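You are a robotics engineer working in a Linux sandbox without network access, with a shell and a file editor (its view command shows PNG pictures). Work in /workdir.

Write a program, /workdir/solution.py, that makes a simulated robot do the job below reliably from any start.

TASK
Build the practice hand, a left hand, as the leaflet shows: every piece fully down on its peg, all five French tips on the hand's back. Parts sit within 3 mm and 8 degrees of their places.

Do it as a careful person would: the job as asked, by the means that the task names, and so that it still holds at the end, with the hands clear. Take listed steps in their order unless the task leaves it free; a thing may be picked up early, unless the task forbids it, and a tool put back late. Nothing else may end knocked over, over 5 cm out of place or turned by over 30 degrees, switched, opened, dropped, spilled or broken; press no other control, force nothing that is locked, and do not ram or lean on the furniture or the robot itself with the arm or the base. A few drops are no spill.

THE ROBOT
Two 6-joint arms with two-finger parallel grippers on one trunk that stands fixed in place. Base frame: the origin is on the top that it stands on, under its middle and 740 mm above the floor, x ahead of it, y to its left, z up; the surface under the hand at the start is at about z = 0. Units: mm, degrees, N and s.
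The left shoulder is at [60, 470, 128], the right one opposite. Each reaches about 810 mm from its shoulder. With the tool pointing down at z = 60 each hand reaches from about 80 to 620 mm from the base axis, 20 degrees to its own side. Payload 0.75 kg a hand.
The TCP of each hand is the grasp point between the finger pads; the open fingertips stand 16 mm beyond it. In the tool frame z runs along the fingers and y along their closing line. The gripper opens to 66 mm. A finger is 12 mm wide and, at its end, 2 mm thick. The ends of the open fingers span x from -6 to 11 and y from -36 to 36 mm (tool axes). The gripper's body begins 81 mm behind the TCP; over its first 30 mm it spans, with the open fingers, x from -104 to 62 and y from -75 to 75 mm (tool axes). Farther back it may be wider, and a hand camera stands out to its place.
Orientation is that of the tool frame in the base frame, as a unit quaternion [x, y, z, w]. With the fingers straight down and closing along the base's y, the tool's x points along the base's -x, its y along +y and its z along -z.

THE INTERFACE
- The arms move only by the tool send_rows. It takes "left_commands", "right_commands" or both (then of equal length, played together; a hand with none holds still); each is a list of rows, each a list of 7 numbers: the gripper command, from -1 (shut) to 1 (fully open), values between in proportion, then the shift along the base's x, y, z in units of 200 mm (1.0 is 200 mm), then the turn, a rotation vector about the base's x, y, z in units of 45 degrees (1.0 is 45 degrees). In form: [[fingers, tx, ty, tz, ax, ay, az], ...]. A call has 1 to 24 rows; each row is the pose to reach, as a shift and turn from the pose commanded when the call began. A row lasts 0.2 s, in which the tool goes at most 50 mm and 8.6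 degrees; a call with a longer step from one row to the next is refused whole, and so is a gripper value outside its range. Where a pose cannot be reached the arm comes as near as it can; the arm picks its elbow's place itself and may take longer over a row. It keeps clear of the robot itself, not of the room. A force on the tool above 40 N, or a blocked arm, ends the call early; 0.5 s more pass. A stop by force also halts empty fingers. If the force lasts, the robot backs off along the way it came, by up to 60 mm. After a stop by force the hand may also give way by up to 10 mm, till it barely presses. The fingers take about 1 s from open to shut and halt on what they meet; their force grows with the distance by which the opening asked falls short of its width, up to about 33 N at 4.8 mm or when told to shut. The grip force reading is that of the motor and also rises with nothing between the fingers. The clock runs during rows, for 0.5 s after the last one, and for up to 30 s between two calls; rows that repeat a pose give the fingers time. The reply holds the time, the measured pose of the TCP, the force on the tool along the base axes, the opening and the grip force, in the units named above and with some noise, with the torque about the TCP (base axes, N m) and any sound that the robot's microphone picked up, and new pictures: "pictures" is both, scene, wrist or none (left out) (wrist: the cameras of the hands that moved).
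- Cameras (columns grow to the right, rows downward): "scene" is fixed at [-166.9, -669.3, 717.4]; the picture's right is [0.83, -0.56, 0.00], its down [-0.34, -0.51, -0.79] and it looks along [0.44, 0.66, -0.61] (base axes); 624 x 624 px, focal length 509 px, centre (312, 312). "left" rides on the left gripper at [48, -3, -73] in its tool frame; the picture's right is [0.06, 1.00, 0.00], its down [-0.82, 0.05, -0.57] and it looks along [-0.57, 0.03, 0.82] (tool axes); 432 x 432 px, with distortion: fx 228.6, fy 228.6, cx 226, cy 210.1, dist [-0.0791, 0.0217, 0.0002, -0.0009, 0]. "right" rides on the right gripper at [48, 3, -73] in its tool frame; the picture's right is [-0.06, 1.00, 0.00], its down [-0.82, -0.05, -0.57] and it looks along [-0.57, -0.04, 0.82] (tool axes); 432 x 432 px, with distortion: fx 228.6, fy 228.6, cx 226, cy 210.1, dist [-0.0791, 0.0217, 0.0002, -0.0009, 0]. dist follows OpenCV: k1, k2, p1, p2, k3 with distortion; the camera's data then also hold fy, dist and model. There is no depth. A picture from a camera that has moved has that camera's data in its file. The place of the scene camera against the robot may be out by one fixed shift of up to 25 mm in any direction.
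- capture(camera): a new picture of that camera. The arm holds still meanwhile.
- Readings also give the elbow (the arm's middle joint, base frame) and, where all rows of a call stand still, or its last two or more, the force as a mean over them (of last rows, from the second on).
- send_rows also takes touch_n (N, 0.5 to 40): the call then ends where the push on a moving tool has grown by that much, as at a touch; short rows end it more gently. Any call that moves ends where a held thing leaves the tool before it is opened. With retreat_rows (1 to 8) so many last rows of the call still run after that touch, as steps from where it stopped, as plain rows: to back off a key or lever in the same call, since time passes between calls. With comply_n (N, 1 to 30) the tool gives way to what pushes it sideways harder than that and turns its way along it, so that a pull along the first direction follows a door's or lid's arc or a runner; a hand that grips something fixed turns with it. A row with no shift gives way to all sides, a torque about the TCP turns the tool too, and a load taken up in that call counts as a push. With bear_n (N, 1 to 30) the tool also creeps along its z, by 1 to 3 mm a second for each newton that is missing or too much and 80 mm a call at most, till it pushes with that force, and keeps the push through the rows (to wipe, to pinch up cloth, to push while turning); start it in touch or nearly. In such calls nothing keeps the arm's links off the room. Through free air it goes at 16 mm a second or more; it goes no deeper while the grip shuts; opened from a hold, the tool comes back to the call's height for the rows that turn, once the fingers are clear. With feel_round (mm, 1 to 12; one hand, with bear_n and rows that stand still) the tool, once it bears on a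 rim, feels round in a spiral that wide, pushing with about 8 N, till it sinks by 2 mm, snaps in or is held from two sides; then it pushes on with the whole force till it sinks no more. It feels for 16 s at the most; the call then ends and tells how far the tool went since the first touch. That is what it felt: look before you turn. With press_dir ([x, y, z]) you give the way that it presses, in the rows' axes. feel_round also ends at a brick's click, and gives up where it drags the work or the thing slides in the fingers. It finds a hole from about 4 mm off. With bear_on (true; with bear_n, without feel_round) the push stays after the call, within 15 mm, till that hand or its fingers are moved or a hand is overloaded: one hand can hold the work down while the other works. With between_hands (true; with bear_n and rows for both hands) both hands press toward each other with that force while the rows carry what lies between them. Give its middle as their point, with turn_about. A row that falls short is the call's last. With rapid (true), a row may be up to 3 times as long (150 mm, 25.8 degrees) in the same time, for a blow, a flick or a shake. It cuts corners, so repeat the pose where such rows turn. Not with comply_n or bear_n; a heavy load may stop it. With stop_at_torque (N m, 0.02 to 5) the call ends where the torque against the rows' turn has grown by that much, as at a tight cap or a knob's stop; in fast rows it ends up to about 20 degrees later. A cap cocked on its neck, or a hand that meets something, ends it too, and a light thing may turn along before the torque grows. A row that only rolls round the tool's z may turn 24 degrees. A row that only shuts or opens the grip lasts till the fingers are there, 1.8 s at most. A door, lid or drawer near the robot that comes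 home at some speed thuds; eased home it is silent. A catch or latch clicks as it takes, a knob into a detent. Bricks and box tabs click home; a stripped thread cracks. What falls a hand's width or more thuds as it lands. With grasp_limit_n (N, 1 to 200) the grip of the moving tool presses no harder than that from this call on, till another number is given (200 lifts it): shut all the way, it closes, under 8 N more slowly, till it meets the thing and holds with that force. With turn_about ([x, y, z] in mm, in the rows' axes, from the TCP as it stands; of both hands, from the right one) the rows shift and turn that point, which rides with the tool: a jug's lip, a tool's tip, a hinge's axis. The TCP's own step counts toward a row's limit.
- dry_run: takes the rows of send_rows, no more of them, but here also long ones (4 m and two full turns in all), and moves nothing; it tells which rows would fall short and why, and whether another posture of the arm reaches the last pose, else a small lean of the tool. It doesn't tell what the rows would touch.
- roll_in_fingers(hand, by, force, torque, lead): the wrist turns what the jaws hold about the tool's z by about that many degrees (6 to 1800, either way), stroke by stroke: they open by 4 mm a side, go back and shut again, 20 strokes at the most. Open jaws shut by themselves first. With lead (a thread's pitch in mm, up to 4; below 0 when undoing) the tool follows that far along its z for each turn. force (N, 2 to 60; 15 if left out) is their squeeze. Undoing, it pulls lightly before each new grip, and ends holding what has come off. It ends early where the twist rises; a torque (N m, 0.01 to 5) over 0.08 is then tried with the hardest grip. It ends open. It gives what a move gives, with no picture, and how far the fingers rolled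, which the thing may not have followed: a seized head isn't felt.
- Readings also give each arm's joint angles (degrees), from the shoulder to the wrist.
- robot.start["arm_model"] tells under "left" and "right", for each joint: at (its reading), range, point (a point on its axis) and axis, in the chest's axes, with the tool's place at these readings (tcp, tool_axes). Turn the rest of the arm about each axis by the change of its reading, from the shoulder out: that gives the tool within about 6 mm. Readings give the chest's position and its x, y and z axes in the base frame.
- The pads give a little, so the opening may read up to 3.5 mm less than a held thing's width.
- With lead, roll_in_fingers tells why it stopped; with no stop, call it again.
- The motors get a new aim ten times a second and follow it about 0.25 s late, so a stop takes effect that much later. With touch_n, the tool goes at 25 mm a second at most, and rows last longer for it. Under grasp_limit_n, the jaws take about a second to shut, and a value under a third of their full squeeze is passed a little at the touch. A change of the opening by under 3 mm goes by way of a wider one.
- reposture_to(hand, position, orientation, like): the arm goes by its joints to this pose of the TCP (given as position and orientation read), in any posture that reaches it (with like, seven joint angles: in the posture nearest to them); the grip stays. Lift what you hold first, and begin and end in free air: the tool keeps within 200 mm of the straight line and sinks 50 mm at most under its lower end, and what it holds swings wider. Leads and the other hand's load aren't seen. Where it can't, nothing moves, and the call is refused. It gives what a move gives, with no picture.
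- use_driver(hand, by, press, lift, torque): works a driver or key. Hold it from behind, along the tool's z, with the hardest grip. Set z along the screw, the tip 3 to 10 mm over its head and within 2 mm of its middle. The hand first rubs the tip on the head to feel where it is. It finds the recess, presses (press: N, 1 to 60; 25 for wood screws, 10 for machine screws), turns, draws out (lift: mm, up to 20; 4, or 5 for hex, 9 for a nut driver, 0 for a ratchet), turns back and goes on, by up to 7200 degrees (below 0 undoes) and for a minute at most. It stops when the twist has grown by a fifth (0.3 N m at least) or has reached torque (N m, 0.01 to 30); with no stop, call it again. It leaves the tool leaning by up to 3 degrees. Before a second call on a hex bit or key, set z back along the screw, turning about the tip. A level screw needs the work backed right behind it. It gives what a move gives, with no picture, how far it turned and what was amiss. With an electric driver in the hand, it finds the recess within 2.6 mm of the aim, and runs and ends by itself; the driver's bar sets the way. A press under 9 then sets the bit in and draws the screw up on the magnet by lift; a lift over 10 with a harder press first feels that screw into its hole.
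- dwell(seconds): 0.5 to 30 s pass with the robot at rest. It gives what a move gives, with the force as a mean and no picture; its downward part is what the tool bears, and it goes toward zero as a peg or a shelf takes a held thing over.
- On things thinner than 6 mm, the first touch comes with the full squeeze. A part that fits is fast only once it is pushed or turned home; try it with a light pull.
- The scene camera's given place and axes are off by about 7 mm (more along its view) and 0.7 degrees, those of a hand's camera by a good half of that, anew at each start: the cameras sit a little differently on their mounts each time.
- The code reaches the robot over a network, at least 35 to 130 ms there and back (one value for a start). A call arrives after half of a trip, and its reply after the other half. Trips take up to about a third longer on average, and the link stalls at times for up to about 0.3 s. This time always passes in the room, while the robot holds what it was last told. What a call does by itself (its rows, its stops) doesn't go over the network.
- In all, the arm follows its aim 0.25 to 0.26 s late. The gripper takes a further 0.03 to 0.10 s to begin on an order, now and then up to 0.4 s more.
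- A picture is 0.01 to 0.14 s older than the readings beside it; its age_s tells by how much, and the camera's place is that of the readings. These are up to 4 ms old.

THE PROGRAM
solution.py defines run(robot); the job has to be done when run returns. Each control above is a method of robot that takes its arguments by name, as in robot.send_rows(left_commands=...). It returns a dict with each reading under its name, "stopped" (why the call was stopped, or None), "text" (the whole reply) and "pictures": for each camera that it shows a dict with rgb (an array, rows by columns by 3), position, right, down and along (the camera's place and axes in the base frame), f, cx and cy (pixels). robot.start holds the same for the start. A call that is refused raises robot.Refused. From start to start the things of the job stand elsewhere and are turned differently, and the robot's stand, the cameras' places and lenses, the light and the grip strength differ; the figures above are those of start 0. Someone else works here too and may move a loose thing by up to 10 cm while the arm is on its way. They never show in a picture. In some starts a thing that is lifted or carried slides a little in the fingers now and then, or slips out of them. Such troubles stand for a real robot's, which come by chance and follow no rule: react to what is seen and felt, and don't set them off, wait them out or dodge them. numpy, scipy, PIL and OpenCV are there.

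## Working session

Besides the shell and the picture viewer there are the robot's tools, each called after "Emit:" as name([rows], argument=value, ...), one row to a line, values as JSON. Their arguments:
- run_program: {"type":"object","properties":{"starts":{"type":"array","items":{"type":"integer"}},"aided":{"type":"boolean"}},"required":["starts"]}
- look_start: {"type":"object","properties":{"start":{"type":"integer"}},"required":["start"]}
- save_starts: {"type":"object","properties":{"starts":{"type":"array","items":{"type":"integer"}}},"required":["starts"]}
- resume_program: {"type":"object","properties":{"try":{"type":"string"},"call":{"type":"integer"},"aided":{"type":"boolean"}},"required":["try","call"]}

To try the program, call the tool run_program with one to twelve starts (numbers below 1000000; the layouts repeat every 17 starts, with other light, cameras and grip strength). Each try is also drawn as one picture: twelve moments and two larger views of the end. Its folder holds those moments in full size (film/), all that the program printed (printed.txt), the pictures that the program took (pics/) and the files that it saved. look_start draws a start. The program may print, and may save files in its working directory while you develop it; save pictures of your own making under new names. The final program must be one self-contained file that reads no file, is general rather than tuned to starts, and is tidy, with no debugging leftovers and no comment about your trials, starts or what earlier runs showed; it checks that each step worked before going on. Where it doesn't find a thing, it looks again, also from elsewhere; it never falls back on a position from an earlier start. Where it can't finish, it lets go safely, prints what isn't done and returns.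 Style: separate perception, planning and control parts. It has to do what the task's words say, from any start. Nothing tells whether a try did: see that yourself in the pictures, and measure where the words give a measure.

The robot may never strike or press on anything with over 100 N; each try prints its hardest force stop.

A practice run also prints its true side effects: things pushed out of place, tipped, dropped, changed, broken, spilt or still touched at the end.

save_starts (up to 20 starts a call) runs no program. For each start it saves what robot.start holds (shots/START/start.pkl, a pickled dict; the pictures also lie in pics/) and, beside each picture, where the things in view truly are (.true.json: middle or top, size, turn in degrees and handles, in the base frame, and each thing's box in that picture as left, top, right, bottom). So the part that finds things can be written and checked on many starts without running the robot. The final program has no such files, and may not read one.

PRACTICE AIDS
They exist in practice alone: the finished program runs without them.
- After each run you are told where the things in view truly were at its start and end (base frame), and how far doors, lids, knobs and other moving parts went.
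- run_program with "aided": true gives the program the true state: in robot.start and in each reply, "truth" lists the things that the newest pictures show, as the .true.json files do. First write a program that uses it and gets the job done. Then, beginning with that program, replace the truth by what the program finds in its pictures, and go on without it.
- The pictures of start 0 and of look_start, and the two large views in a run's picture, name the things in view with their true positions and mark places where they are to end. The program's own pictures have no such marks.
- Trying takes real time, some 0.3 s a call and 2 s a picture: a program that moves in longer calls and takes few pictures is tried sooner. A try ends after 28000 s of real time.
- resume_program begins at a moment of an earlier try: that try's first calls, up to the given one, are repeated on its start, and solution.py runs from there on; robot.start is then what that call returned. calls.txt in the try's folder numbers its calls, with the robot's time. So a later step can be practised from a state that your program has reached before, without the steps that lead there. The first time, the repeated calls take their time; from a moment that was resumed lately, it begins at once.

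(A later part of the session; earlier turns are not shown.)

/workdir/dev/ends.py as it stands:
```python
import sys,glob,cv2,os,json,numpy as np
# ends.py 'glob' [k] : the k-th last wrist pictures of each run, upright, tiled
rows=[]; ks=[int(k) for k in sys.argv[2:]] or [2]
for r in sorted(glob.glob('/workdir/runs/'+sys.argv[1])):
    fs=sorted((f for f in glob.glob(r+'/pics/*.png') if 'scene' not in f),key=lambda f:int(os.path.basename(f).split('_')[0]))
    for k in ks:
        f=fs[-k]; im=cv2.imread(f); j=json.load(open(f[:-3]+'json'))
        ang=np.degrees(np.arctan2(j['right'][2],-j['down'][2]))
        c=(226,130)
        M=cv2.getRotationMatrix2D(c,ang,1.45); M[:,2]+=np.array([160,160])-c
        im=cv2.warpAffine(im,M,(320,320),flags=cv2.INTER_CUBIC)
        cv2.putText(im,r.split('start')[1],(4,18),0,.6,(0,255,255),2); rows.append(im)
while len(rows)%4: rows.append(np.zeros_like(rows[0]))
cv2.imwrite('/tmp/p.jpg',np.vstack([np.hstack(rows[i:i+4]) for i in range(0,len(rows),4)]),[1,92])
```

Emit:
run_program(starts=[238,239,240,241,242,243,244,245,246,247,248,249])

```text
start 238: the program ran to its end; ended at 1701 s after 960 calls; force stops 0; side effects: none; picture: runs/037_start238/film.png
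truly, at the start (base frame, mm): wrist piece middle [278.0, -154.0, 37.0], turned 104.0 degrees; gold cuff middle [110.0, -168.0, 12.0], turned 102.0 degrees; palm piece middle [438.0, -290.0, 14.0], turned -91.0 degrees; long finger joint middle [133.0, 217.0, 30.0], turned -114.0 degrees; short finger joint middle [103.0, 144.0, 22.0], turned -138.0 degrees; fingertip middle [129.0, 0.0, 22.0], turned -22.0 degrees; long finger joint middle [277.0, 123.0, 30.0], turned 0.0 degrees; short finger joint middle [77.0, 274.0, 22.0], turned -171.0 degrees; fingertip middle [136.0, -73.0, 22.0], turned -47.0 degrees; long finger joint middle [204.0, 371.0, 24.0], turned -155.0 degrees; short finger joint middle [64.0, 118.0, 22.0], turned 24.0 degrees; fingertip middle [251.0, 392.0, 16.0], turned 44.0 degrees; long finger joint middle [298.0, 344.0, 9.0], turned -1.0 degrees; short finger joint middle [36.0, 170.0, 16.0], turned -162.0 degrees; fingertip middle [188.0, -46.0, 22.0], turned 23.0 degrees; thumb joint middle [176.0, 21.0, 26.0], turned -127.0 degrees
truly, at the end (base frame, mm): wrist piece middle [275.0, -10.0, 55.0], turned 90.0 degrees; gold cuff middle [275.0, -10.0, 30.0], turned 91.0 degrees; palm piece middle [275.0, -20.0, 118.0], turned -90.0 degrees; long finger joint middle [275.0, 4.0, 175.0], turned 89.0 degrees; short finger joint middle [275.0, 5.0, 204.0], turned -90.0 degrees; fingertip middle [275.0, -51.0, 223.0], turned -91.0 degrees; long finger joint middle [275.0, 29.0, 165.0], turned -90.0 degrees; short finger joint middle [276.0, -22.0, 208.0], turned 91.0 degrees; fingertip middle [275.0, 6.0, 224.0], turned -90.0 degrees; long finger joint middle [275.0, -21.0, 179.0], turned -90.0 degrees; short finger joint middle [275.0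, 34.0, 193.0], turned -89.0 degrees; fingertip middle [275.0, -22.0, 228.0], turned -88.0 degrees; long finger joint middle [275.0, -45.0, 174.0], turned 88.0 degrees; short finger joint middle [276.0, -49.0, 203.0], turned 88.0 degrees; fingertip middle [274.0, 38.0, 213.0], turned -89.0 degrees; thumb joint middle [276.0, -73.0, 130.0], turned 89.0 degrees
The practice hand is built.

start 239: the program ran to its end; ended at 1714 s after 994 calls; force stops 0; side effects: none; picture: runs/037_start239/film.png
truly, at the start (base frame, mm): wrist piece middle [300.0, -127.0, 37.0], turned -87.0 degrees; gold cuff middle [217.0, -206.0, 12.0], turned -101.0 degrees; palm piece middle [325.0, -252.0, 56.0], turned -90.0 degrees; long finger joint middle [415.0, 187.0, 30.0], turned 5.0 degrees; short finger joint middle [315.0, 171.0, 22.0], turned 175.0 degrees; fingertip middle [167.0, 125.0, 22.0], turned 135.0 degrees; long finger joint middle [120.0, 171.0, 30.0], turned 70.0 degrees; short finger joint middle [446.0, 315.0, 16.0], turned -177.0 degrees; fingertip middle [376.0, 127.0, 22.0], turned -96.0 degrees; long finger joint middle [178.0, -54.0, 30.0], turned 151.0 degrees; short finger joint middle [197.0, -96.0, 22.0], turned -128.0 degrees; fingertip middle [187.0, 78.0, 22.0], turned 114.0 degrees; long finger joint middle [113.0, 249.0, 30.0], turned -131.0 degrees; short finger joint middle [451.0, 352.0, 8.0], turned -91.0 degrees; fingertip middle [334.0, 309.0, 22.0], turned -97.0 degrees; thumb joint middle [139.0, -121.0, 26.0], turned -43.0 degrees
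truly, at the end (base frame, mm): wrist piece middle [325.0, 40.0, 55.0], turned -89.0 degrees; gold cuff middle [326.0, 41.0, 30.0], turned -90.0 degrees; palm piece middle [325.0, 30.0, 118.0], turned -89.0 degrees; long finger joint middle [325.0, 79.0, 165.0], turned -89.0 degrees; short finger joint middle [325.0, 84.0, 193.0], turned 90.0 degrees; fingertip middle [325.0, 28.0, 228.0], turned -90.0 degrees; long finger joint middle [325.0, 54.0, 175.0], turned 91.0 degrees; short finger joint middle [325.0, 55.0, 204.0], turned 91.0 degrees; fingertip middle [325.0, 88.0, 214.0], turned -88.0 degrees; long finger joint middle [325.0, 29.0, 179.0], turned 91.0 degrees; short finger joint middle [325.0, 28.0, 208.0], turned -90.0 degrees; fingertip middle [325.0, 56.0, 224.0], turned -89.0 degrees; long finger joint middle [326.0, 4.0, 174.0], turned 92.0 degrees; short finger joint middle [326.0, 1.0, 203.0], turned -88.0 degrees; fingertip middle [325.0, -2.0, 223.0], turned -88.0 degrees; thumb joint middle [326.0, -23.0, 130.0], turned -89.0 degrees
The practice hand is built.

start 240: the program ran to its end; ended at 1563 s after 957 calls; force stops 0; side effects: none; picture: runs/037_start240/film.png
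truly, at the start (base frame, mm): wrist piece middle [335.0, -95.0, 37.0], turned -90.0 degrees; gold cuff middle [283.0, -229.0, 12.0], turned -112.0 degrees; palm piece middle [408.0, -188.0, 56.0], turned -38.0 degrees; long finger joint middle [270.0, 407.0, 24.0], turned 43.0 degrees; short finger joint middle [251.0, 43.0, 22.0], turned -63.0 degrees; fingertip middle [463.0, 235.0, 22.0], turned 82.0 degrees; long finger joint middle [444.0, 182.0, 30.0], turned -159.0 degrees; short finger joint middle [406.0, 352.0, 22.0], turned 158.0 degrees; fingertip middle [177.0, 358.0, 22.0], turned -83.0 degrees; long finger joint middle [199.0, 166.0, 30.0], turned 163.0 degrees; short finger joint middle [454.0, 397.0, 16.0], turned 83.0 degrees; fingertip middle [422.0, 139.0, 22.0], turned -166.0 degrees; long finger joint middle [367.0, 305.0, 30.0], turned 161.0 degrees; short finger joint middle [170.0, 229.0, 22.0], turned 64.0 degrees; fingertip middle [405.0, -73.0, 22.0], turned -180.0 degrees; thumb joint middle [174.0, -111.0, 26.0], turned -175.0 degrees
truly, at the end (base frame, mm): wrist piece middle [375.0, 40.0, 55.0], turned -89.0 degrees; gold cuff middle [375.0, 41.0, 30.0], turned 90.0 degrees; palm piece middle [375.0, 30.0, 118.0], turned -89.0 degrees; long finger joint middle [376.0, 5.0, 174.0], turned 91.0 degrees; short finger joint middle [375.0, 55.0, 204.0], turned -89.0 degrees; fingertip middle [374.0, 88.0, 213.0], turned -89.0 degrees; long finger joint middle [375.0, 53.0, 175.0], turned 91.0 degrees; short finger joint middle [375.0, 28.0, 208.0], turned -87.0 degrees; fingertip middle [375.0, 27.0, 228.0], turned -87.0 degrees; long finger joint middle [374.0, 79.0, 165.0], turned 91.0 degrees; short finger joint middle [376.0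, 1.0, 203.0], turned -89.0 degrees; fingertip middle [375.0, 56.0, 224.0], turned -91.0 degrees; long finger joint middle [375.0, 29.0, 179.0], turned -88.0 degrees; short finger joint middle [374.0, 84.0, 193.0], turned 91.0 degrees; fingertip middle [376.0, -1.0, 223.0], turned -91.0 degrees; thumb joint middle [377.0, -23.0, 130.0], turned -89.0 degrees
The practice hand is built.

start 241: the program ran to its end; ended at 1868 s after 1073 calls; force stops 0; side effects: none; picture: runs/037_start241/film.png
truly, at the start (base frame, mm): wrist piece middle [235.0, -145.0, 37.0], turned -90.0 degrees; gold cuff middle [155.0, -314.0, 12.0], turned -177.0 degrees; palm piece middle [294.0, -247.0, 56.0], turned 57.0 degrees; long finger joint middle [115.0, 189.0, 30.0], turned -40.0 degrees; short finger joint middle [174.0, 74.0, 22.0], turned 142.0 degrees; fingertip middle [242.0, 412.0, 16.0], turned 17.0 degrees; long finger joint middle [364.0, 84.0, 30.0], turned 14.0 degrees; short finger joint middle [87.0, -72.0, 22.0], turned -75.0 degrees; fingertip middle [34.0, 181.0, 8.0], turned -95.0 degrees; long finger joint middle [194.0, 208.0, 30.0], turned -107.0 degrees; short finger joint middle [31.0, 255.0, 8.0], turned 99.0 degrees; fingertip middle [247.0, 336.0, 8.0], turned -176.0 degrees; long finger joint middle [278.0, 231.0, 30.0], turned -90.0 degrees; short finger joint middle [171.0, -225.0, 22.0], turned -137.0 degrees; fingertip middle [95.0, 14.0, 22.0], turned 36.0 degrees; thumb joint middle [197.0, 134.0, 26.0], turned -49.0 degrees
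truly, at the end (base frame, mm): wrist piece middle [275.0, -10.0, 55.0], turned -90.0 degrees; gold cuff middle [275.0, -9.0, 30.0], turned -90.0 degrees; palm piece middle [275.0, -20.0, 118.0], turned -90.0 degrees; long finger joint middle [276.0, -21.0, 179.0], turned 90.0 degrees; short finger joint middle [276.0, 34.0, 193.0], turned -90.0 degrees; fingertip middle [275.0, 6.0, 224.0], turned -89.0 degrees; long finger joint middle [275.0, 29.0, 165.0], turned -90.0 degrees; short finger joint middle [275.0, 5.0, 204.0], turned -89.0 degrees; fingertip middle [275.0, -22.0, 228.0], turned -93.0 degrees; long finger joint middle [275.0, -46.0, 174.0], turned 89.0 degrees; short finger joint middle [275.0, -49.0, 203.0], turned -91.0 degrees; fingertip middle [275.0, -52.0, 223.0], turned -91.0 degrees; long finger joint middle [275.0, 3.0, 175.0], turned 90.0 degrees; short finger joint middle [276.0, -22.0, 208.0], turned 88.0 degrees; fingertip middle [275.0, 38.0, 213.0], turned -91.0 degrees; thumb joint middle [275.0, -73.0, 130.0], turned 90.0 degrees
ring finger's short joint: the short joint is no longer there
The practice hand is built.

start 242: the program ran to its end; ended at 1824 s after 1067 calls; force stops 0; side effects: none; picture: runs/037_start242/film.png
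truly, at the start (base frame, mm): wrist piece middle [262.0, -62.0, 37.0], turned 35.0 degrees; gold cuff middle [163.0, -215.0, 12.0], turned -173.0 degrees; palm piece middle [326.0, -195.0, 56.0], turned 98.0 degrees; long finger joint middle [209.0, 355.0, 24.0], turned -85.0 degrees; short finger joint middle [208.0, 285.0, 22.0], turned -110.0 degrees; fingertip middle [382.0, 104.0, 22.0], turned 49.0 degrees; long finger joint middle [465.0, -119.0, 30.0], turned 41.0 degrees; short finger joint middle [403.0, 270.0, 22.0], turned 172.0 degrees; fingertip middle [279.0, 304.0, 22.0], turned 151.0 degrees; long finger joint middle [189.0, -81.0, 30.0], turned 30.0 degrees; short finger joint middle [204.0, 63.0, 22.0], turned 161.0 degrees; fingertip middle [276.0, -144.0, 22.0], turned 27.0 degrees; long finger joint middle [365.0, 277.0, 30.0], turned 0.0 degrees; short finger joint middle [400.0, 381.0, 16.0], turned 160.0 degrees; fingertip middle [452.0, 215.0, 22.0], turned -68.0 degrees; thumb joint middle [280.0, 57.0, 26.0], turned 74.0 degrees
truly, at the end (base frame, mm): wrist piece middle [375.0, -10.0, 55.0], turned 91.0 degrees; gold cuff middle [376.0, -9.0, 30.0], turned 90.0 degrees; palm piece middle [375.0, -20.0, 118.0], turned -88.0 degrees; long finger joint middle [376.0, -46.0, 174.0], turned 90.0 degrees; short finger joint middle [375.0, -22.0, 208.0], turned 92.0 degrees; fingertip middle [373.0, 38.0, 213.0], turned -89.0 degrees; long finger joint middle [374.0, 29.0, 165.0], turned 92.0 degrees; short finger joint middle [375.0, 5.0, 204.0], turned -87.0 degrees; fingertip middle [375.0, -22.0, 228.0], turned -90.0 degrees; long finger joint middle [375.0, 3.0, 175.0], turned 93.0 degrees; short finger joint middle [373.0,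 34.0, 193.0], turned 92.0 degrees; fingertip middle [376.0, -51.0, 223.0], turned -91.0 degrees; long finger joint middle [375.0, -21.0, 179.0], turned 92.0 degrees; short finger joint middle [376.0, -49.0, 203.0], turned 89.0 degrees; fingertip middle [375.0, 6.0, 224.0], turned -87.0 degrees; thumb joint middle [377.0, -73.0, 130.0], turned -88.0 degrees
ring finger's short joint: the short joint is no longer there
index finger's short joint: the short joint sits badly in the jaws
The practice hand is built.

start 243: the program ran to its end; ended at 1840 s after 981 calls; force stops 0; side effects: none; picture: runs/037_start243/film.png
truly, at the start (base frame, mm): wrist piece middle [280.0, -128.0, 37.0], turned -121.0 degrees; palm piece middle [351.0, -292.0, 56.0], turned 136.0 degrees; long finger joint middle [270.0, 124.0, 30.0], turned -39.0 degrees; short finger joint middle [177.0, -51.0, 22.0], turned -26.0 degrees; fingertip middle [102.0, 24.0, 22.0], turned 29.0 degrees; long finger joint middle [172.0, 261.0, 30.0], turned -26.0 degrees; short finger joint middle [182.0, 76.0, 22.0], turned 106.0 degrees; fingertip middle [82.0, -16.0, 22.0], turned 54.0 degrees; long finger joint middle [207.0, 344.0, 9.0], turned -176.0 degrees; short finger joint middle [349.0, 354.0, 16.0], turned 80.0 degrees; fingertip middle [101.0, 152.0, 22.0], turned 29.0 degrees; long finger joint middle [104.0, 211.0, 30.0], turned 141.0 degrees; short finger joint middle [181.0, -159.0, 22.0], turned -142.0 degrees; fingertip middle [180.0, -100.0, 22.0], turned 69.0 degrees; thumb joint middle [193.0, 134.0, 26.0], turned 70.0 degrees; thumb tip middle [182.0, -234.0, 24.0], turned -56.0 degrees
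truly, at the end (base frame, mm): wrist piece middle [275.0, -10.0, 55.0], turned -90.0 degrees; gold cuff middle [275.0, -9.0, 30.0], turned 90.0 degrees; palm piece middle [275.0, -20.0, 118.0], turned -88.0 degrees; long finger joint middle [274.0, 29.0, 165.0], turned -88.0 degrees; short finger joint middle [274.0, 34.0, 193.0], turned 90.0 degrees; fingertip middle [275.0, -22.0, 228.0], turned -90.0 degrees; long finger joint middle [275.0, 4.0, 175.0], turned 91.0 degrees; short finger joint middle [276.0, -49.0, 203.0], turned 91.0 degrees; fingertip middle [275.0, 7.0, 224.0], turned -89.0 degrees; long finger joint middle [276.0, -46.0, 174.0], turned -90.0 degrees; short finger joint middle [275.0, 5.0, 204.0], turned 91.0 degrees; fingertip middle [274.0, 38.0, 213.0], turned -88.0 degrees; long finger joint middle [275.0, -21.0, 179.0], turned -89.0 degrees; short finger joint middle [275.0, -22.0, 208.0], turned 90.0 degrees; fingertip middle [276.0, -52.0, 223.0], turned -89.0 degrees; thumb joint middle [277.0, -73.0, 130.0], turned -88.0 degrees
index finger's long joint: the long joint is no longer there
The practice hand is built.

start 244: the program ran to its end; ended at 1785 s after 1036 calls; force stops 0; side effects: none; picture: runs/037_start244/film.png
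truly, at the start (base frame, mm): wrist piece middle [285.0, -145.0, 37.0], turned -90.0 degrees; gold cuff middle [236.0, -240.0, 12.0], turned 89.0 degrees; palm piece middle [366.0, -270.0, 56.0], turned -66.0 degrees; long finger joint middle [243.0, 154.0, 30.0], turned -71.0 degrees; short finger joint middle [208.0, 57.0, 22.0], turned 110.0 degrees; fingertip middle [317.0, 214.0, 22.0], turned 162.0 degrees; long finger joint middle [410.0, 299.0, 30.0], turned -154.0 degrees; short finger joint middle [410.0, 121.0, 22.0], turned -159.0 degrees; fingertip middle [323.0, 352.0, 16.0], turned -59.0 degrees; long finger joint middle [416.0, 50.0, 30.0], turned -96.0 degrees; short finger joint middle [221.0, -88.0, 22.0], turned 124.0 degrees; fingertip middle [377.0, 171.0, 22.0], turned -4.0 degrees; long finger joint middle [217.0, 356.0, 24.0], turned 94.0 degrees; short finger joint middle [201.0, -4.0, 22.0], turned 12.0 degrees; fingertip middle [136.0, -35.0, 22.0], turned 103.0 degrees; thumb joint middle [402.0, -150.0, 26.0], turned -30.0 degrees
truly, at the end (base frame, mm): wrist piece middle [325.0, -10.0, 55.0], turned -91.0 degrees; gold cuff middle [325.0, -10.0, 30.0], turned 91.0 degrees; palm piece middle [325.0, -20.0, 118.0], turned -90.0 degrees; long finger joint middle [325.0, -21.0, 180.0], turned -91.0 degrees; short finger joint middle [325.0, -21.0, 208.0], turned 89.0 degrees; fingertip middle [324.0, 38.0, 213.0], turned -92.0 degrees; long finger joint middle [325.0, 4.0, 175.0], turned 90.0 degrees; short finger joint middle [325.0, 35.0, 193.0], turned -91.0 degrees; fingertip middle [325.0, -52.0, 223.0], turned -89.0 degrees; long finger joint middle [325.0, 29.0, 165.0], turned -90.0 degrees; short finger joint middle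 [325.0, 5.0, 204.0], turned 90.0 degrees; fingertip middle [325.0, 6.0, 224.0], turned -89.0 degrees; long finger joint middle [325.0, -46.0, 174.0], turned -89.0 degrees; short finger joint middle [325.0, -49.0, 203.0], turned 91.0 degrees; fingertip middle [325.0, -22.0, 228.0], turned -91.0 degrees; thumb joint middle [326.0, -73.0, 130.0], turned -90.0 degrees
ring finger's short joint: the left arm fell short
The practice hand is built.

start 245: the program ran to its end; ended at 1839 s after 1023 calls; force stops 0; side effects: none; picture: runs/037_start245/film.png
truly, at the start (base frame, mm): wrist piece middle [300.0, -135.0, 37.0], turned -133.0 degrees; gold cuff middle [181.0, -314.0, 12.0], turned 169.0 degrees; palm piece middle [329.0, -275.0, 56.0], turned -15.0 degrees; long finger joint middle [163.0, 19.0, 30.0], turned 77.0 degrees; short finger joint middle [277.0, 143.0, 22.0], turned -57.0 degrees; fingertip middle [136.0, 186.0, 22.0], turned -71.0 degrees; long finger joint middle [250.0, 238.0, 30.0], turned -35.0 degrees; short finger joint middle [142.0, 349.0, 8.0], turned 8.0 degrees; fingertip middle [102.0, 248.0, 22.0], turned -109.0 degrees; long finger joint middle [461.0, 329.0, 24.0], turned 89.0 degrees; short finger joint middle [261.0, 394.0, 16.0], turned 124.0 degrees; fingertip middle [87.0, -47.0, 22.0], turned -9.0 degrees; long finger joint middle [230.0, -187.0, 30.0], turned -162.0 degrees; short finger joint middle [63.0, 236.0, 22.0], turned 27.0 degrees; thumb joint middle [186.0, 117.0, 26.0], turned 157.0 degrees; thumb tip middle [173.0, -161.0, 24.0], turned 49.0 degrees
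truly, at the end (base frame, mm): wrist piece middle [275.0, -10.0, 55.0], turned -89.0 degrees; gold cuff middle [276.0, -9.0, 30.0], turned -92.0 degrees; palm piece middle [275.0, -19.0, 118.0], turned -89.0 degrees; long finger joint middle [275.0, -20.0, 180.0], turned 90.0 degrees; short finger joint middle [275.0, 6.0, 204.0], turned -92.0 degrees; fingertip middle [274.0, 39.0, 213.0], turned -89.0 degrees; long finger joint middle [275.0, 4.0, 175.0], turned -92.0 degrees; short finger joint middle [276.0, -49.0, 203.0], turned 88.0 degrees; fingertip middle [275.0, 7.0, 224.0], turned -91.0 degrees; long finger joint middle [275.0, 29.0, 165.0], turned -89.0 degrees; short finger joint middle [275.0, -21.0, 208.0], turned -90.0 degrees; fingertip middle [275.0, -21.0, 228.0], turned -91.0 degrees; long finger joint middle [276.0, -45.0, 174.0], turned -91.0 degrees; short finger joint middle [275.0, 35.0, 193.0], turned 91.0 degrees; fingertip middle [275.0, -52.0, 223.0], turned -90.0 degrees; thumb joint middle [277.0, -73.0, 130.0], turned 91.0 degrees
The practice hand is built.

start 246: the program ran to its end; ended at 1749 s after 991 calls; force stops 0; side effects: none; picture: runs/037_start246/film.png
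truly, at the start (base frame, mm): wrist piece middle [267.0, -31.0, 37.0], turned -67.0 degrees; gold cuff middle [377.0, -112.0, 12.0], turned -47.0 degrees; palm piece middle [409.0, -187.0, 56.0], turned 180.0 degrees; long finger joint middle [381.0, 246.0, 30.0], turned 32.0 degrees; short finger joint middle [176.0, 367.0, 22.0], turned 179.0 degrees; fingertip middle [320.0, 282.0, 22.0], turned -62.0 degrees; long finger joint middle [400.0, 360.0, 30.0], turned -100.0 degrees; short finger joint middle [191.0, 246.0, 22.0], turned -141.0 degrees; fingertip middle [468.0, 360.0, 22.0], turned 19.0 degrees; long finger joint middle [84.0, 323.0, 24.0], turned 116.0 degrees; short finger joint middle [205.0, -53.0, 22.0], turned 35.0 degrees; fingertip middle [495.0, 304.0, 8.0], turned 78.0 degrees; long finger joint middle [309.0, 153.0, 30.0], turned -117.0 degrees; short finger joint middle [209.0, 338.0, 22.0], turned 27.0 degrees; fingertip middle [138.0, 182.0, 8.0], turned -90.0 degrees; thumb joint middle [204.0, 141.0, 26.0], turned 98.0 degrees
truly, at the end (base frame, mm): wrist piece middle [375.0, 40.0, 55.0], turned -91.0 degrees; gold cuff middle [376.0, 41.0, 30.0], turned 90.0 degrees; palm piece middle [375.0, 31.0, 118.0], turned -90.0 degrees; long finger joint middle [375.0, 54.0, 175.0], turned -91.0 degrees; short finger joint middle [375.0, 56.0, 204.0], turned -91.0 degrees; fingertip middle [375.0, 57.0, 224.0], turned -91.0 degrees; long finger joint middle [375.0, 29.0, 179.0], turned -88.0 degrees; short finger joint middle [375.0, 85.0, 193.0], turned -90.0 degrees; fingertip middle [375.0, 89.0, 213.0], turned -90.0 degrees; long finger joint middle [375.0, 5.0, 174.0], turned -88.0 degrees; short finger joint middle [375.0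, 29.0, 208.0], turned 89.0 degrees; fingertip middle [374.0, 28.0, 228.0], turned -92.0 degrees; long finger joint middle [375.0, 79.0, 165.0], turned 90.0 degrees; short finger joint middle [375.0, 1.0, 203.0], turned 90.0 degrees; fingertip middle [374.0, -1.0, 223.0], turned -92.0 degrees; thumb joint middle [374.0, -23.0, 130.0], turned -90.0 degrees
wrist piece: the wrist piece is no longer there
The practice hand is built.

start 247: the program ran to its end; ended at 1880 s after 1131 calls; force stops 0; side effects: none; picture: runs/037_start247/film.png
truly, at the start (base frame, mm): wrist piece middle [308.0, -123.0, 37.0], turned 78.0 degrees; gold cuff middle [130.0, -157.0, 12.0], turned -25.0 degrees; palm piece middle [353.0, -247.0, 56.0], turned 103.0 degrees; long finger joint middle [345.0, 347.0, 9.0], turned 11.0 degrees; short finger joint middle [269.0, 228.0, 22.0], turned -23.0 degrees; fingertip middle [296.0, 131.0, 22.0], turned 131.0 degrees; long finger joint middle [250.0, 184.0, 30.0], turned -87.0 degrees; short finger joint middle [119.0, 364.0, 16.0], turned 69.0 degrees; fingertip middle [197.0, 145.0, 22.0], turned 113.0 degrees; long finger joint middle [397.0, -123.0, 30.0], turned 51.0 degrees; short finger joint middle [468.0, 319.0, 16.0], turned 139.0 degrees; fingertip middle [301.0, 84.0, 22.0], turned -174.0 degrees; long finger joint middle [153.0, 161.0, 30.0], turned -170.0 degrees; short finger joint middle [416.0, 229.0, 22.0], turned -114.0 degrees; fingertip middle [151.0, -28.0, 22.0], turned 171.0 degrees; thumb joint middle [226.0, -122.0, 26.0], turned -64.0 degrees
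truly, at the end (base frame, mm): wrist piece middle [325.0, -10.0, 55.0], turned 91.0 degrees; gold cuff middle [326.0, -10.0, 30.0], turned -93.0 degrees; palm piece middle [326.0, -20.0, 118.0], turned -88.0 degrees; long finger joint middle [327.0, -46.0, 174.0], turned -91.0 degrees; short finger joint middle [327.0, -49.0, 203.0], turned 89.0 degrees; fingertip middle [323.0, 38.0, 213.0], turned -87.0 degrees; long finger joint middle [325.0, 3.0, 175.0], turned -88.0 degrees; short finger joint middle [325.0, -22.0, 208.0], turned 92.0 degrees; fingertip middle [327.0, -52.0, 223.0], turned -94.0 degrees; long finger joint middle [324.0, 29.0, 165.0], turned -87.0 degrees; short finger joint middle [325.0, 5.0, 204.0], turned 91.0 degrees; fingertip middle [325.0, -22.0, 228.0], turned -88.0 degrees; long finger joint middle [326.0, -21.0, 179.0], turned -88.0 degrees; short finger joint middle [324.0, 34.0, 193.0], turned -87.0 degrees; fingertip middle [325.0, 6.0, 224.0], turned -88.0 degrees; thumb joint middle [328.0, -73.0, 130.0], turned -88.0 degrees
The practice hand is built.

start 248: the program ran to its end; ended at 1740 s after 994 calls; force stops 0; side effects: none; picture: runs/037_start248/film.png
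truly, at the start (base frame, mm): wrist piece middle [220.0, -237.0, 37.0], turned -1.0 degrees; gold cuff middle [49.0, -137.0, 11.0], turned 172.0 degrees; palm piece middle [317.0, -258.0, 56.0], turned -132.0 degrees; long finger joint middle [191.0, 264.0, 30.0], turned 47.0 degrees; short finger joint middle [138.0, 243.0, 22.0], turned -169.0 degrees; fingertip middle [-2.0, 252.0, 16.0], turned -55.0 degrees; long finger joint middle [188.0, 61.0, 30.0], turned 47.0 degrees; short finger joint middle [141.0, 68.0, 22.0], turned 103.0 degrees; fingertip middle [94.0, 6.0, 22.0], turned -26.0 degrees; long finger joint middle [220.0, 345.0, 9.0], turned 12.0 degrees; short finger joint middle [85.0, -48.0, 22.0], turned 7.0 degrees; fingertip middle [257.0, 172.0, 22.0], turned 152.0 degrees; long finger joint middle [269.0, 218.0, 30.0], turned -6.0 degrees; short finger joint middle [216.0, 223.0, 22.0], turned -165.0 degrees; fingertip middle [322.0, 405.0, 16.0], turned -9.0 degrees; thumb joint middle [158.0, -195.0, 26.0], turned -147.0 degrees
truly, at the end (base frame, mm): wrist piece middle [275.0, -10.0, 55.0], turned -90.0 degrees; gold cuff middle [275.0, -11.0, 30.0], turned 89.0 degrees; palm piece middle [275.0, -20.0, 118.0], turned -90.0 degrees; long finger joint middle [275.0, -21.0, 179.0], turned -90.0 degrees; short finger joint middle [275.0, -49.0, 203.0], turned -91.0 degrees; fingertip middle [274.0, 38.0, 213.0], turned -90.0 degrees; long finger joint middle [275.0, 29.0, 165.0], turned 90.0 degrees; short finger joint middle [275.0, 5.0, 204.0], turned 89.0 degrees; fingertip middle [275.0, 7.0, 224.0], turned -92.0 degrees; long finger joint middle [275.0, -45.0, 174.0], turned 91.0 degrees; short finger joint middle [275.0, 35.0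, 193.0], turned -88.0 degrees; fingertip middle [275.0, -22.0, 228.0], turned -88.0 degrees; long finger joint middle [275.0, 4.0, 175.0], turned 91.0 degrees; short finger joint middle [275.0, -22.0, 208.0], turned -88.0 degrees; fingertip middle [275.0, -52.0, 223.0], turned -93.0 degrees; thumb joint middle [275.0, -74.0, 130.0], turned -90.0 degrees
wrist piece: the right arm was stopped: stopped in row 9 (right hand): the held thing left the tool; the commanded pose is now the measured one
The practice hand is built.

start 249: the program ran to its end; ended at 1829 s after 1039 calls; force stops 0; side effects: none; picture: runs/037_start249/film.png
truly, at the start (base frame, mm): wrist piece middle [255.0, -78.0, 37.0], turned -28.0 degrees; gold cuff middle [48.0, -117.0, 10.0], turned -143.0 degrees; palm piece middle [352.0, -241.0, 56.0], turned -143.0 degrees; long finger joint middle [190.0, 251.0, 30.0], turned -109.0 degrees; short finger joint middle [248.0, 274.0, 22.0], turned 76.0 degrees; fingertip middle [180.0, 196.0, 22.0], turned -12.0 degrees; long finger joint middle [343.0, 131.0, 30.0], turned 12.0 degrees; short finger joint middle [189.0, 92.0, 22.0], turned -138.0 degrees; fingertip middle [102.0, -51.0, 22.0], turned 34.0 degrees; long finger joint middle [275.0, 353.0, 30.0], turned -46.0 degrees; short finger joint middle [99.0, 166.0, 22.0], turned 119.0 degrees; fingertip middle [62.0, 161.0, 22.0], turned -82.0 degrees; long finger joint middle [351.0, 394.0, 9.0], turned -1.0 degrees; short finger joint middle [275.0, 165.0, 22.0], turned 38.0 degrees; fingertip middle [221.0, 360.0, 22.0], turned 6.0 degrees; thumb joint middle [171.0, -180.0, 26.0], turned -16.0 degrees
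truly, at the end (base frame, mm): wrist piece middle [275.0, 40.0, 55.0], turned -90.0 degrees; gold cuff middle [275.0, 40.0, 30.0], turned -91.0 degrees; palm piece middle [275.0, 30.0, 118.0], turned -90.0 degrees; long finger joint middle [275.0, 53.0, 175.0], turned -90.0 degrees; short finger joint middle [276.0, 55.0, 204.0], turned 90.0 degrees; fingertip middle [275.0, 88.0, 213.0], turned -85.0 degrees; long finger joint middle [275.0, 79.0, 165.0], turned -90.0 degrees; short finger joint middle [275.0, 28.0, 208.0], turned -90.0 degrees; fingertip middle [275.0, 27.0, 228.0], turned -91.0 degrees; long finger joint middle [275.0, 29.0, 179.0], turned 90.0 degrees; short finger joint middle [275.0, 1.0, 203.0], turned 90.0 degrees; fingertip middle [275.0, -2.0, 223.0], turned -90.0 degrees; long finger joint middle [275.0, 4.0, 174.0], turned -90.0 degrees; short finger joint middle [275.0, 84.0, 193.0], turned -87.0 degrees; fingertip middle [275.0, 56.0, 224.0], turned -90.0 degrees; thumb joint middle [275.0, -23.0, 130.0], turned 90.0 degrees
cuff: the cuff is no longer there
The practice hand is built.
```

```bash
cd /workdir && cp solution.py final_037.py; python dev/ends.py '037*' 2; ls runs/037_start247/film runs/037_start247/pics | grep -v -E "^[0-9]+_(left|right)\.(png|json)" | head -30; python -c "
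import cv2;im=cv2.imread('runs/037_start247/film.png');print(im.shape)"
```

```text
runs/037_start247/film:
00_0s.png
01_39s.png
02_90s.png
03_171s.png
04_270s.png
05_418s.png
06_685s.png
07_850s.png
08_1049s.png
09_1298s.png
10_1603s.png
11_1880s.png

runs/037_start247/pics:
000_scene.json
000_scene.png
004_scene.json
004_scene.png
(1000, 1280, 3)
```

View /tmp/p.jpg

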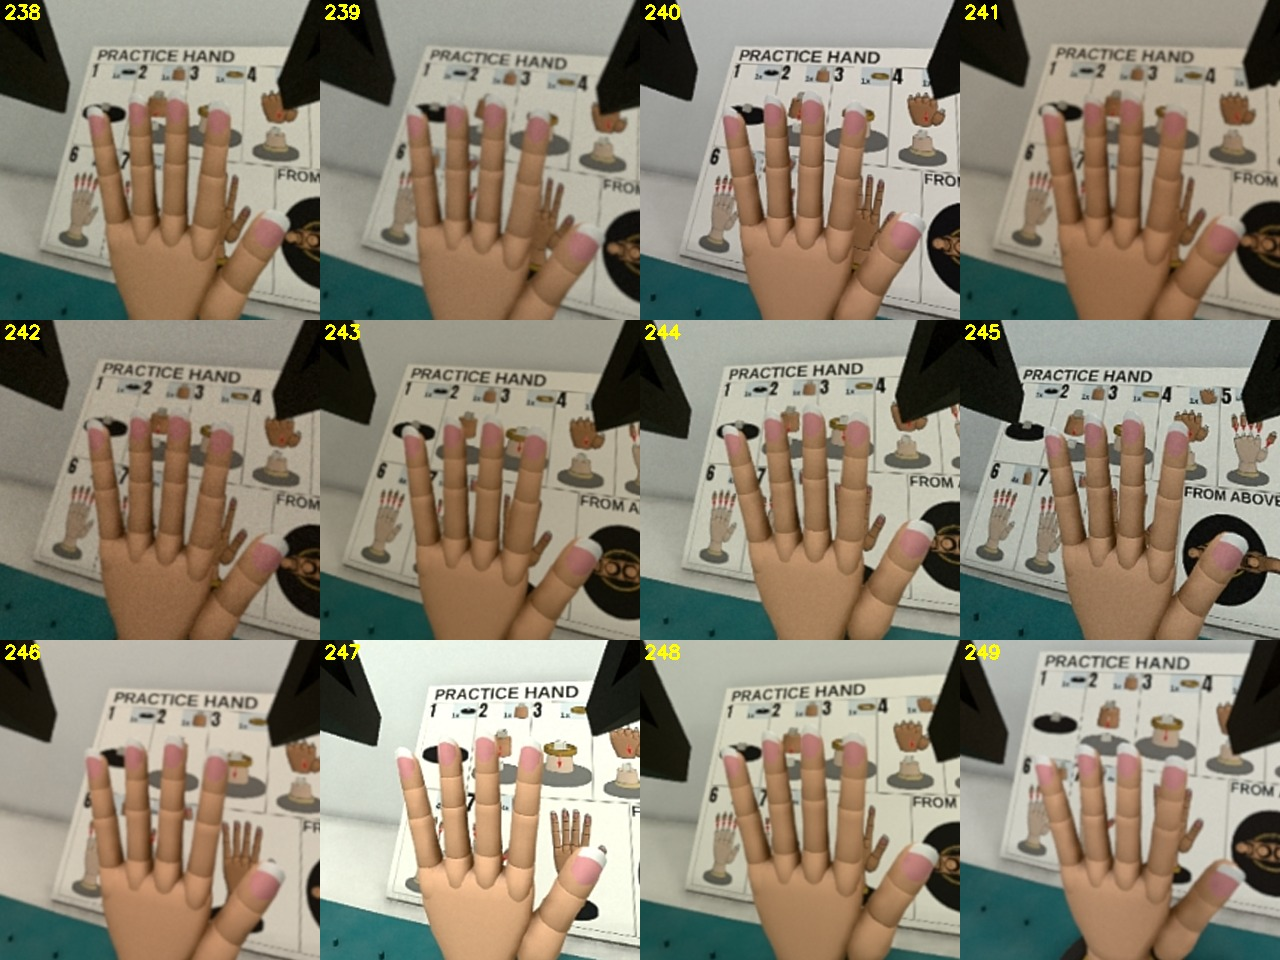

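View /workdir/runs/037_start247/film.png

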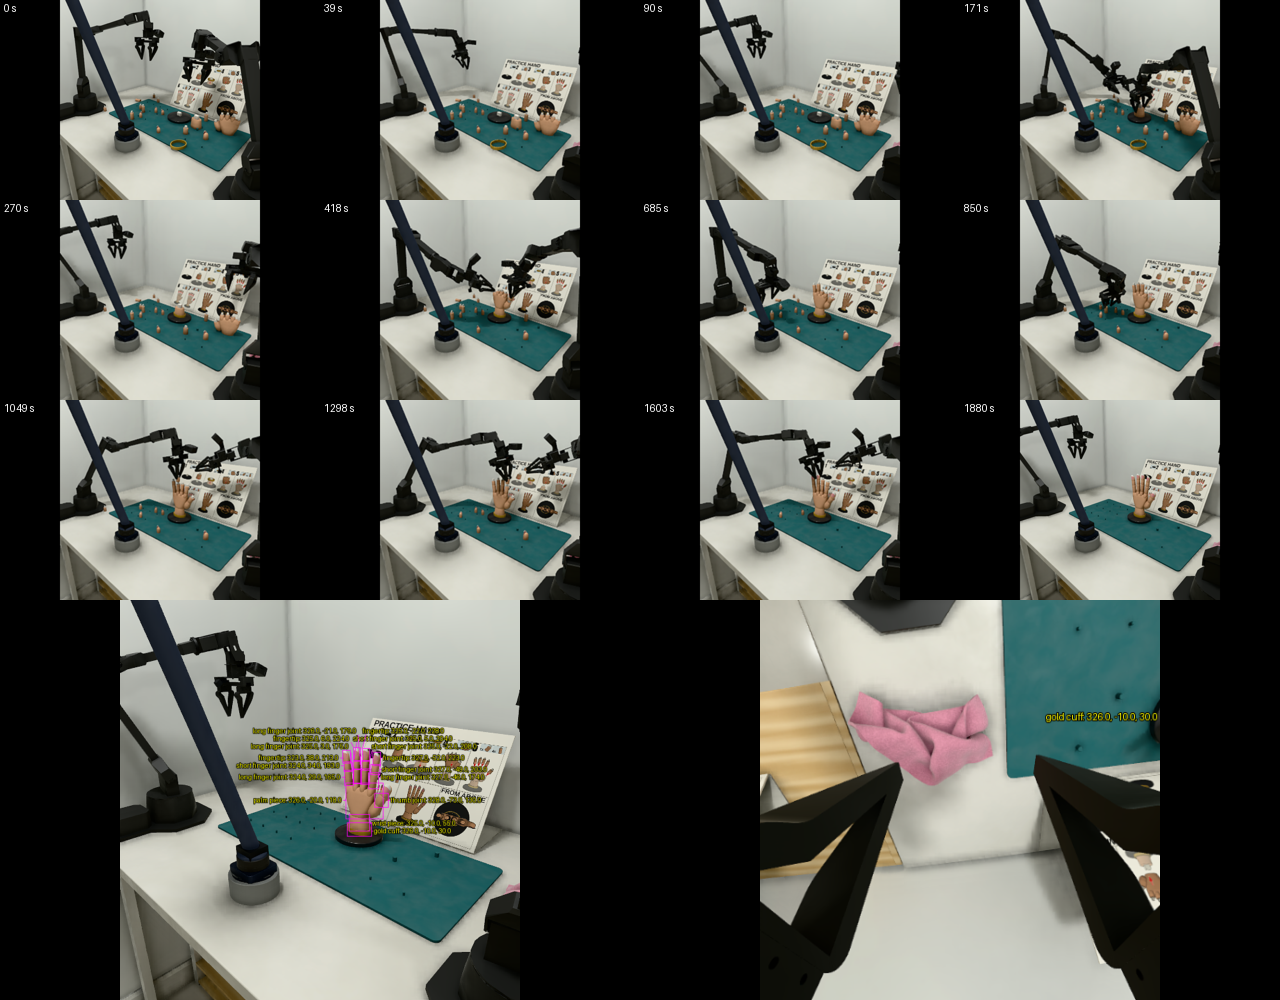

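```bash
cd /workdir && ls runs/031_start216/pics | grep true | head -3; sed -n 1,200p dev/dbg.py | cut -c1-170 | head -120; grep -n -A22 "def in_place" src/i_grasps.py; grep -n "THUMB_ROOT\|^MIDDLES\|PLAY" src/b_models.py src/e_world.py src/d_belief.py
```

```text
import numpy as np, cv2, pickle, re
from lib import *
NAMES={'long finger joint':'long joint','short finger joint':'short joint','fingertip':'fingertip','thumb joint':'thumb joint','thumb tip':'thumb tip','wrist piece':'wris
def overlay(view,scale=2,edges=None):
    pic=view.picture
    im=cv2.resize(pic.image[...,::-1],None,fx=scale,fy=scale,interpolation=cv2.INTER_CUBIC)
    for e in (view.edges if edges is None else edges).values():
        xy=e.points[:,:2]/e.points[:,2:]
        for a,b,w in zip((pic.pixels(xy)+.5)*scale-.5,(pic.pixels(xy+e.normals*e.offsets[:,None]*e.pixel)+.5)*scale-.5,e.quality):
            if w>.2: cv2.line(im,tuple(a.round().astype(int)),tuple(b.round().astype(int)),(0,0,255))
            cv2.circle(im,tuple(a.round().astype(int)),1 if scale>1.6 else 0,(0,255,0) if w>.2 else (255,0,0),-1)
    return im
def tile(ims,n):
    h=max(i.shape[0] for i in ims); w=max(i.shape[1] for i in ims)
    ims=[cv2.copyMakeBorder(i,0,h-i.shape[0],0,w-i.shape[1],0) for i in ims]
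    while len(ims)%n: ims.append(np.zeros_like(ims[0]))
    return np.vstack([np.hstack(ims[i:i+n]) for i in range(0,len(ims),n)])
def truth_pose(t):
    k=NAMES[t['name']]
    return k,shift(*t['centre'][:2],t['foot_top_z'][0])@turn(2,t['yaw']*DEG)@shift(-9.7 if k=='palm' else 0)
def tw(T): return (twist_of(T)/[1,1,1,DEG,DEG,DEG]).round(2)
np.set_printoptions(linewidth=200,suppress=True)
import copy, time
class Spy:
    """counts calls, so that a state can be saved for resume_program"""
    def __init__(s,robot,n=0): s.robot=robot; s.start=robot.start; s.n=n; s.Refused=robot.Refused; s.truth=robot.start.get('truth'); s.clock=robot.start.get('clock'); s.s
    def __getattr__(s,k):
        if k.startswith('__') or k=='robot': raise AttributeError(k)
        f=getattr(s.robot,k)
        def g(**a):
            s.n+=1; r=f(**a); s.truth=r.get('truth') or s.truth; s.clock=r.get('clock',s.clock)
            t=r.get('text','')
            for m in re.findall(r'[^\n]*(?:sound|heard|thud|click)[^\n]*',t): _log('    SOUND',m[:120],level=3)
            for m in re.findall(r'[^\n]*out of reach[^\n]*',t): _log('    STOP SHORT',m[:5],m[55:170],level=3)
            if r.get('stopped'): _log('    TOUCH' if 'as much as was asked' in r['stopped'] else '    STOP',r['stopped'][:160],level=3)
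            return r
        return g
    def __getstate__(s): return dict(n=s.n)
    def __setstate__(s,d): s.__dict__.update(d)
def _thing_get(s): return {k:v for k,v in s.__dict__.items() if k!='solids'}
def _thing_set(s,d): s.__dict__.update(d); s.solids=SHAPES[d['kind']]
Thing.__getstate__=_thing_get; Thing.__setstate__=_thing_set
def _arm_get(s): return {k:({a:b for a,b in v.items() if a!='pictures'} if k=='reply' else v) for k,v in s.__dict__.items()}
Arm.__getstate__=_arm_get
def save(spy,*state): pickle.dump((spy,*state),open(f'state{spy.n}.pkl','wb')); print('saved state',spy.n)
def restore(robot,path):
    spy,*state=pickle.load(open(path,'rb')); spy.__init__(robot,spy.n); return (spy,*state)
import lib,traceback,os
COUNT=[0]
def _keep(views):
    COUNT[0]+=1
    if views: cv2.imwrite(f'v{COUNT[0]:03d}.jpg',tile([overlay(v,1.5) for v in views],min(3,len(views))))
lib.keep=_keep
def _log(*a,level=1):
    line=' '.join(map(str,a)); open('full.txt','a').write(f'[{COUNT[0]}] '+line+'\n')
    if level<=lib.VERBOSE[0]: print(f'[{COUNT[0]}]',line)
lib.log=_log
def from_survey(robot,path):
    spy,world,workers=restore(robot,path); world.leaflet=None
    job=Job.__new__(Job); job.world,job.workers=world,workers; job.scout=Scout(spy,world,workers)
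    job.scout.list_things(); job.steps=leaflet_steps(world.stand); return spy,job
class OutOfTime(BaseException): pass
def drive(g,limit=2700):
    def run(robot):
        lib.VERBOSE[0]=0
        spy=Spy(robot); spy.limit=limit; job=Job(spy); advance=Job.advance; n=[0]
        def adv(self,seat):
            n[0]+=1; _log('STATE',n[0],round(spy.clock),spy.n,level=3); pickle.dump((spy,job),open(f'adv{n[0]}.pkl','wb'))
            if spy.clock>limit: raise OutOfTime
            try: return advance(self,seat)
            except Trouble: raise
            except Exception:
                _log('BUG',traceback.format_exc()[-700:],level=3); raise Trouble('bug')
        Job.advance=adv
        try: job.build()
        except BaseException as e:
            _log('BUG',traceback.format_exc()[-700:],level=3); print('ended by',type(e).__name__)
        job.finish(); pickle.dump((spy,job),open('end.pkl','wb')); print('cpu',round(time.process_time()))
    g['run']=run

def inject(kinds,count,chance=1.0,until=None):
    """practice only: lets go of upright pieces on the way to their seat"""
    left=[count]; rng=np.random.default_rng(int(re.findall(r'\d+',os.getcwd())[-1])); arrive=Fitting.arrive; follow=Arm.follow; armed=[False]
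    def arrive2(self):
        armed[0]=left[0]>0 and self.piece.kind in kinds and rng.random()<chance
        try: arrive(self)
        finally: armed[0]=False
    def follow2(self,path,pace=34.,**o):
        if armed[0] and self.asked==0 and len(path)>4:
            armed[0]=False; left[0]-=1; k=int(rng.integers(1,len(path)-1)); follow(self,path[:k],pace,**o)
            _log('    LETGO',self.tool.pose[:3,3].round(),level=3)
            self.asked=min(OPEN,self.opening+14); follow(self,path[k:k+2],pace,**o); self.fingers(self.asked); self.fingers(0)
            return 'the held thing left the tool (test)'
        return follow(self,path,pace,**o)
    Fitting.arrive=arrive2; Arm.follow=follow2
    if until:
        nxt=Job.next_seat
        Job.next_seat=lambda self: None if any(s.name==until and s.piece for s in self.seats) else nxt(self)

def twist_test(count=3):
    """practice only: twists some tips on purpose, so that the straightening has work; logs true turns at each review"""
    rng=np.random.default_rng(int(re.findall(r'\d+',os.getcwd())[-1])); todo=list(rng.permutation(5)[:count]); twisted=Job.twisted_seat; twist=Seat.twist; straighten=Job.
    Seat.twist=lambda s,pose: twist(s,pose)-getattr(s,'bias',0)
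    def twisted2(self):
        if todo and not self.empty_seats():
            seat=self.seats[12+todo.pop()]; seat.bias=rng.choice([-8,8])*DEG; seat.turns-=1; _log('ONPURPOSE',seat.name,round(seat.bias/DEG),level=3); return seat
        return twisted(self)
    def straighten2(self,seat):
        pickle.dump((self.scout.robot,self),open(f'str{self.scout.robot.n}.pkl','wb'))
        try: straighten(self,seat)
        finally: seat.bias=0
    def review2(self):
        review(self); T=self.scout.robot.truth or []
        for k in ('long finger joint','short finger joint','fingertip','thumb joint','thumb tip'):
            ts=sorted((t for t in T if t['name']==k and t['centre'][2]>100),key=lambda t:-t['centre'][1])
            if ts: _log('TRUE',k,*[f"{(t['yaw']+180)%180-90:.0f}" for t in ts],level=3)
    Job.twisted_seat=twisted2; Job.straighten=straighten2; Job.review=review2
261:    def in_place(self, seat):
262-        """A transfer that leaves the piece on the seat that it has; or None."""
263-        station = Station(self.start.pose, seat.rise, seat=True)
264-        return self.transfer(station, [station], self.upright)
265-
266-    def can_take(self):
267-        """Whether there is an easy grasp."""
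268-        ways = ((self.start, self.carrying), (self.raising, self.upending))
269-        return any(transfer and transfer.cost < 4
270-                   for start, grasps in ways for transfer in [self.transfer(start, [start], grasps)])
271-
272-    def aside(self, coming):
273-        """To a spot that is free even when the coming seats are filled."""
274-        later, pose = Planner(self.world, self.piece, coming), self.start.pose
275-
276-        def ends(attitude):
277-            return [end for end in sum(later.stopovers(attitude), []) if np.linalg.norm((end.pose - pose)[:2, 3]) > 60]
278-        return (self.transfer(self.start, ends(np.eye(4) if stands(pose) else pose), self.carrying)
279-                or self.transfer(self.raising, ends(np.eye(4)), self.upending))
280-
281-    def shove(self):
282-        """A push along the floor, roughly toward a free spot and not against the board's edge; or None."""
283-        pose, middle, space = self.start.pose, self.piece.middle, self.spaces["right"]
src/b_models.py:12:THUMB_ROOT = shift(54, 0, 44) @ turn(1, 27.8 * DEG)
src/b_models.py:80:    return solids + [Solid(carry(THUMB_ROOT, ball), SKIN), peg(THUMB_PEG, THUMB_ROOT)]
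src/b_models.py:148:MIDDLES = {kind: cloud.mean(0) for kind, cloud in CLOUDS.items()}
src/e_world.py:17:FINGER_PLAY = spread(0.3, 0.25, 0.7, 2.5)
src/e_world.py:18:PLAYS = {"wrist piece": spread(0.3, 0.15, 0.25, 1.3), "palm": spread(0.3, 0.15, 0.25, 1.3),
src/e_world.py:56:                thing.rattle(PLAYS.get(thing.kind, FINGER_PLAY), share)
```

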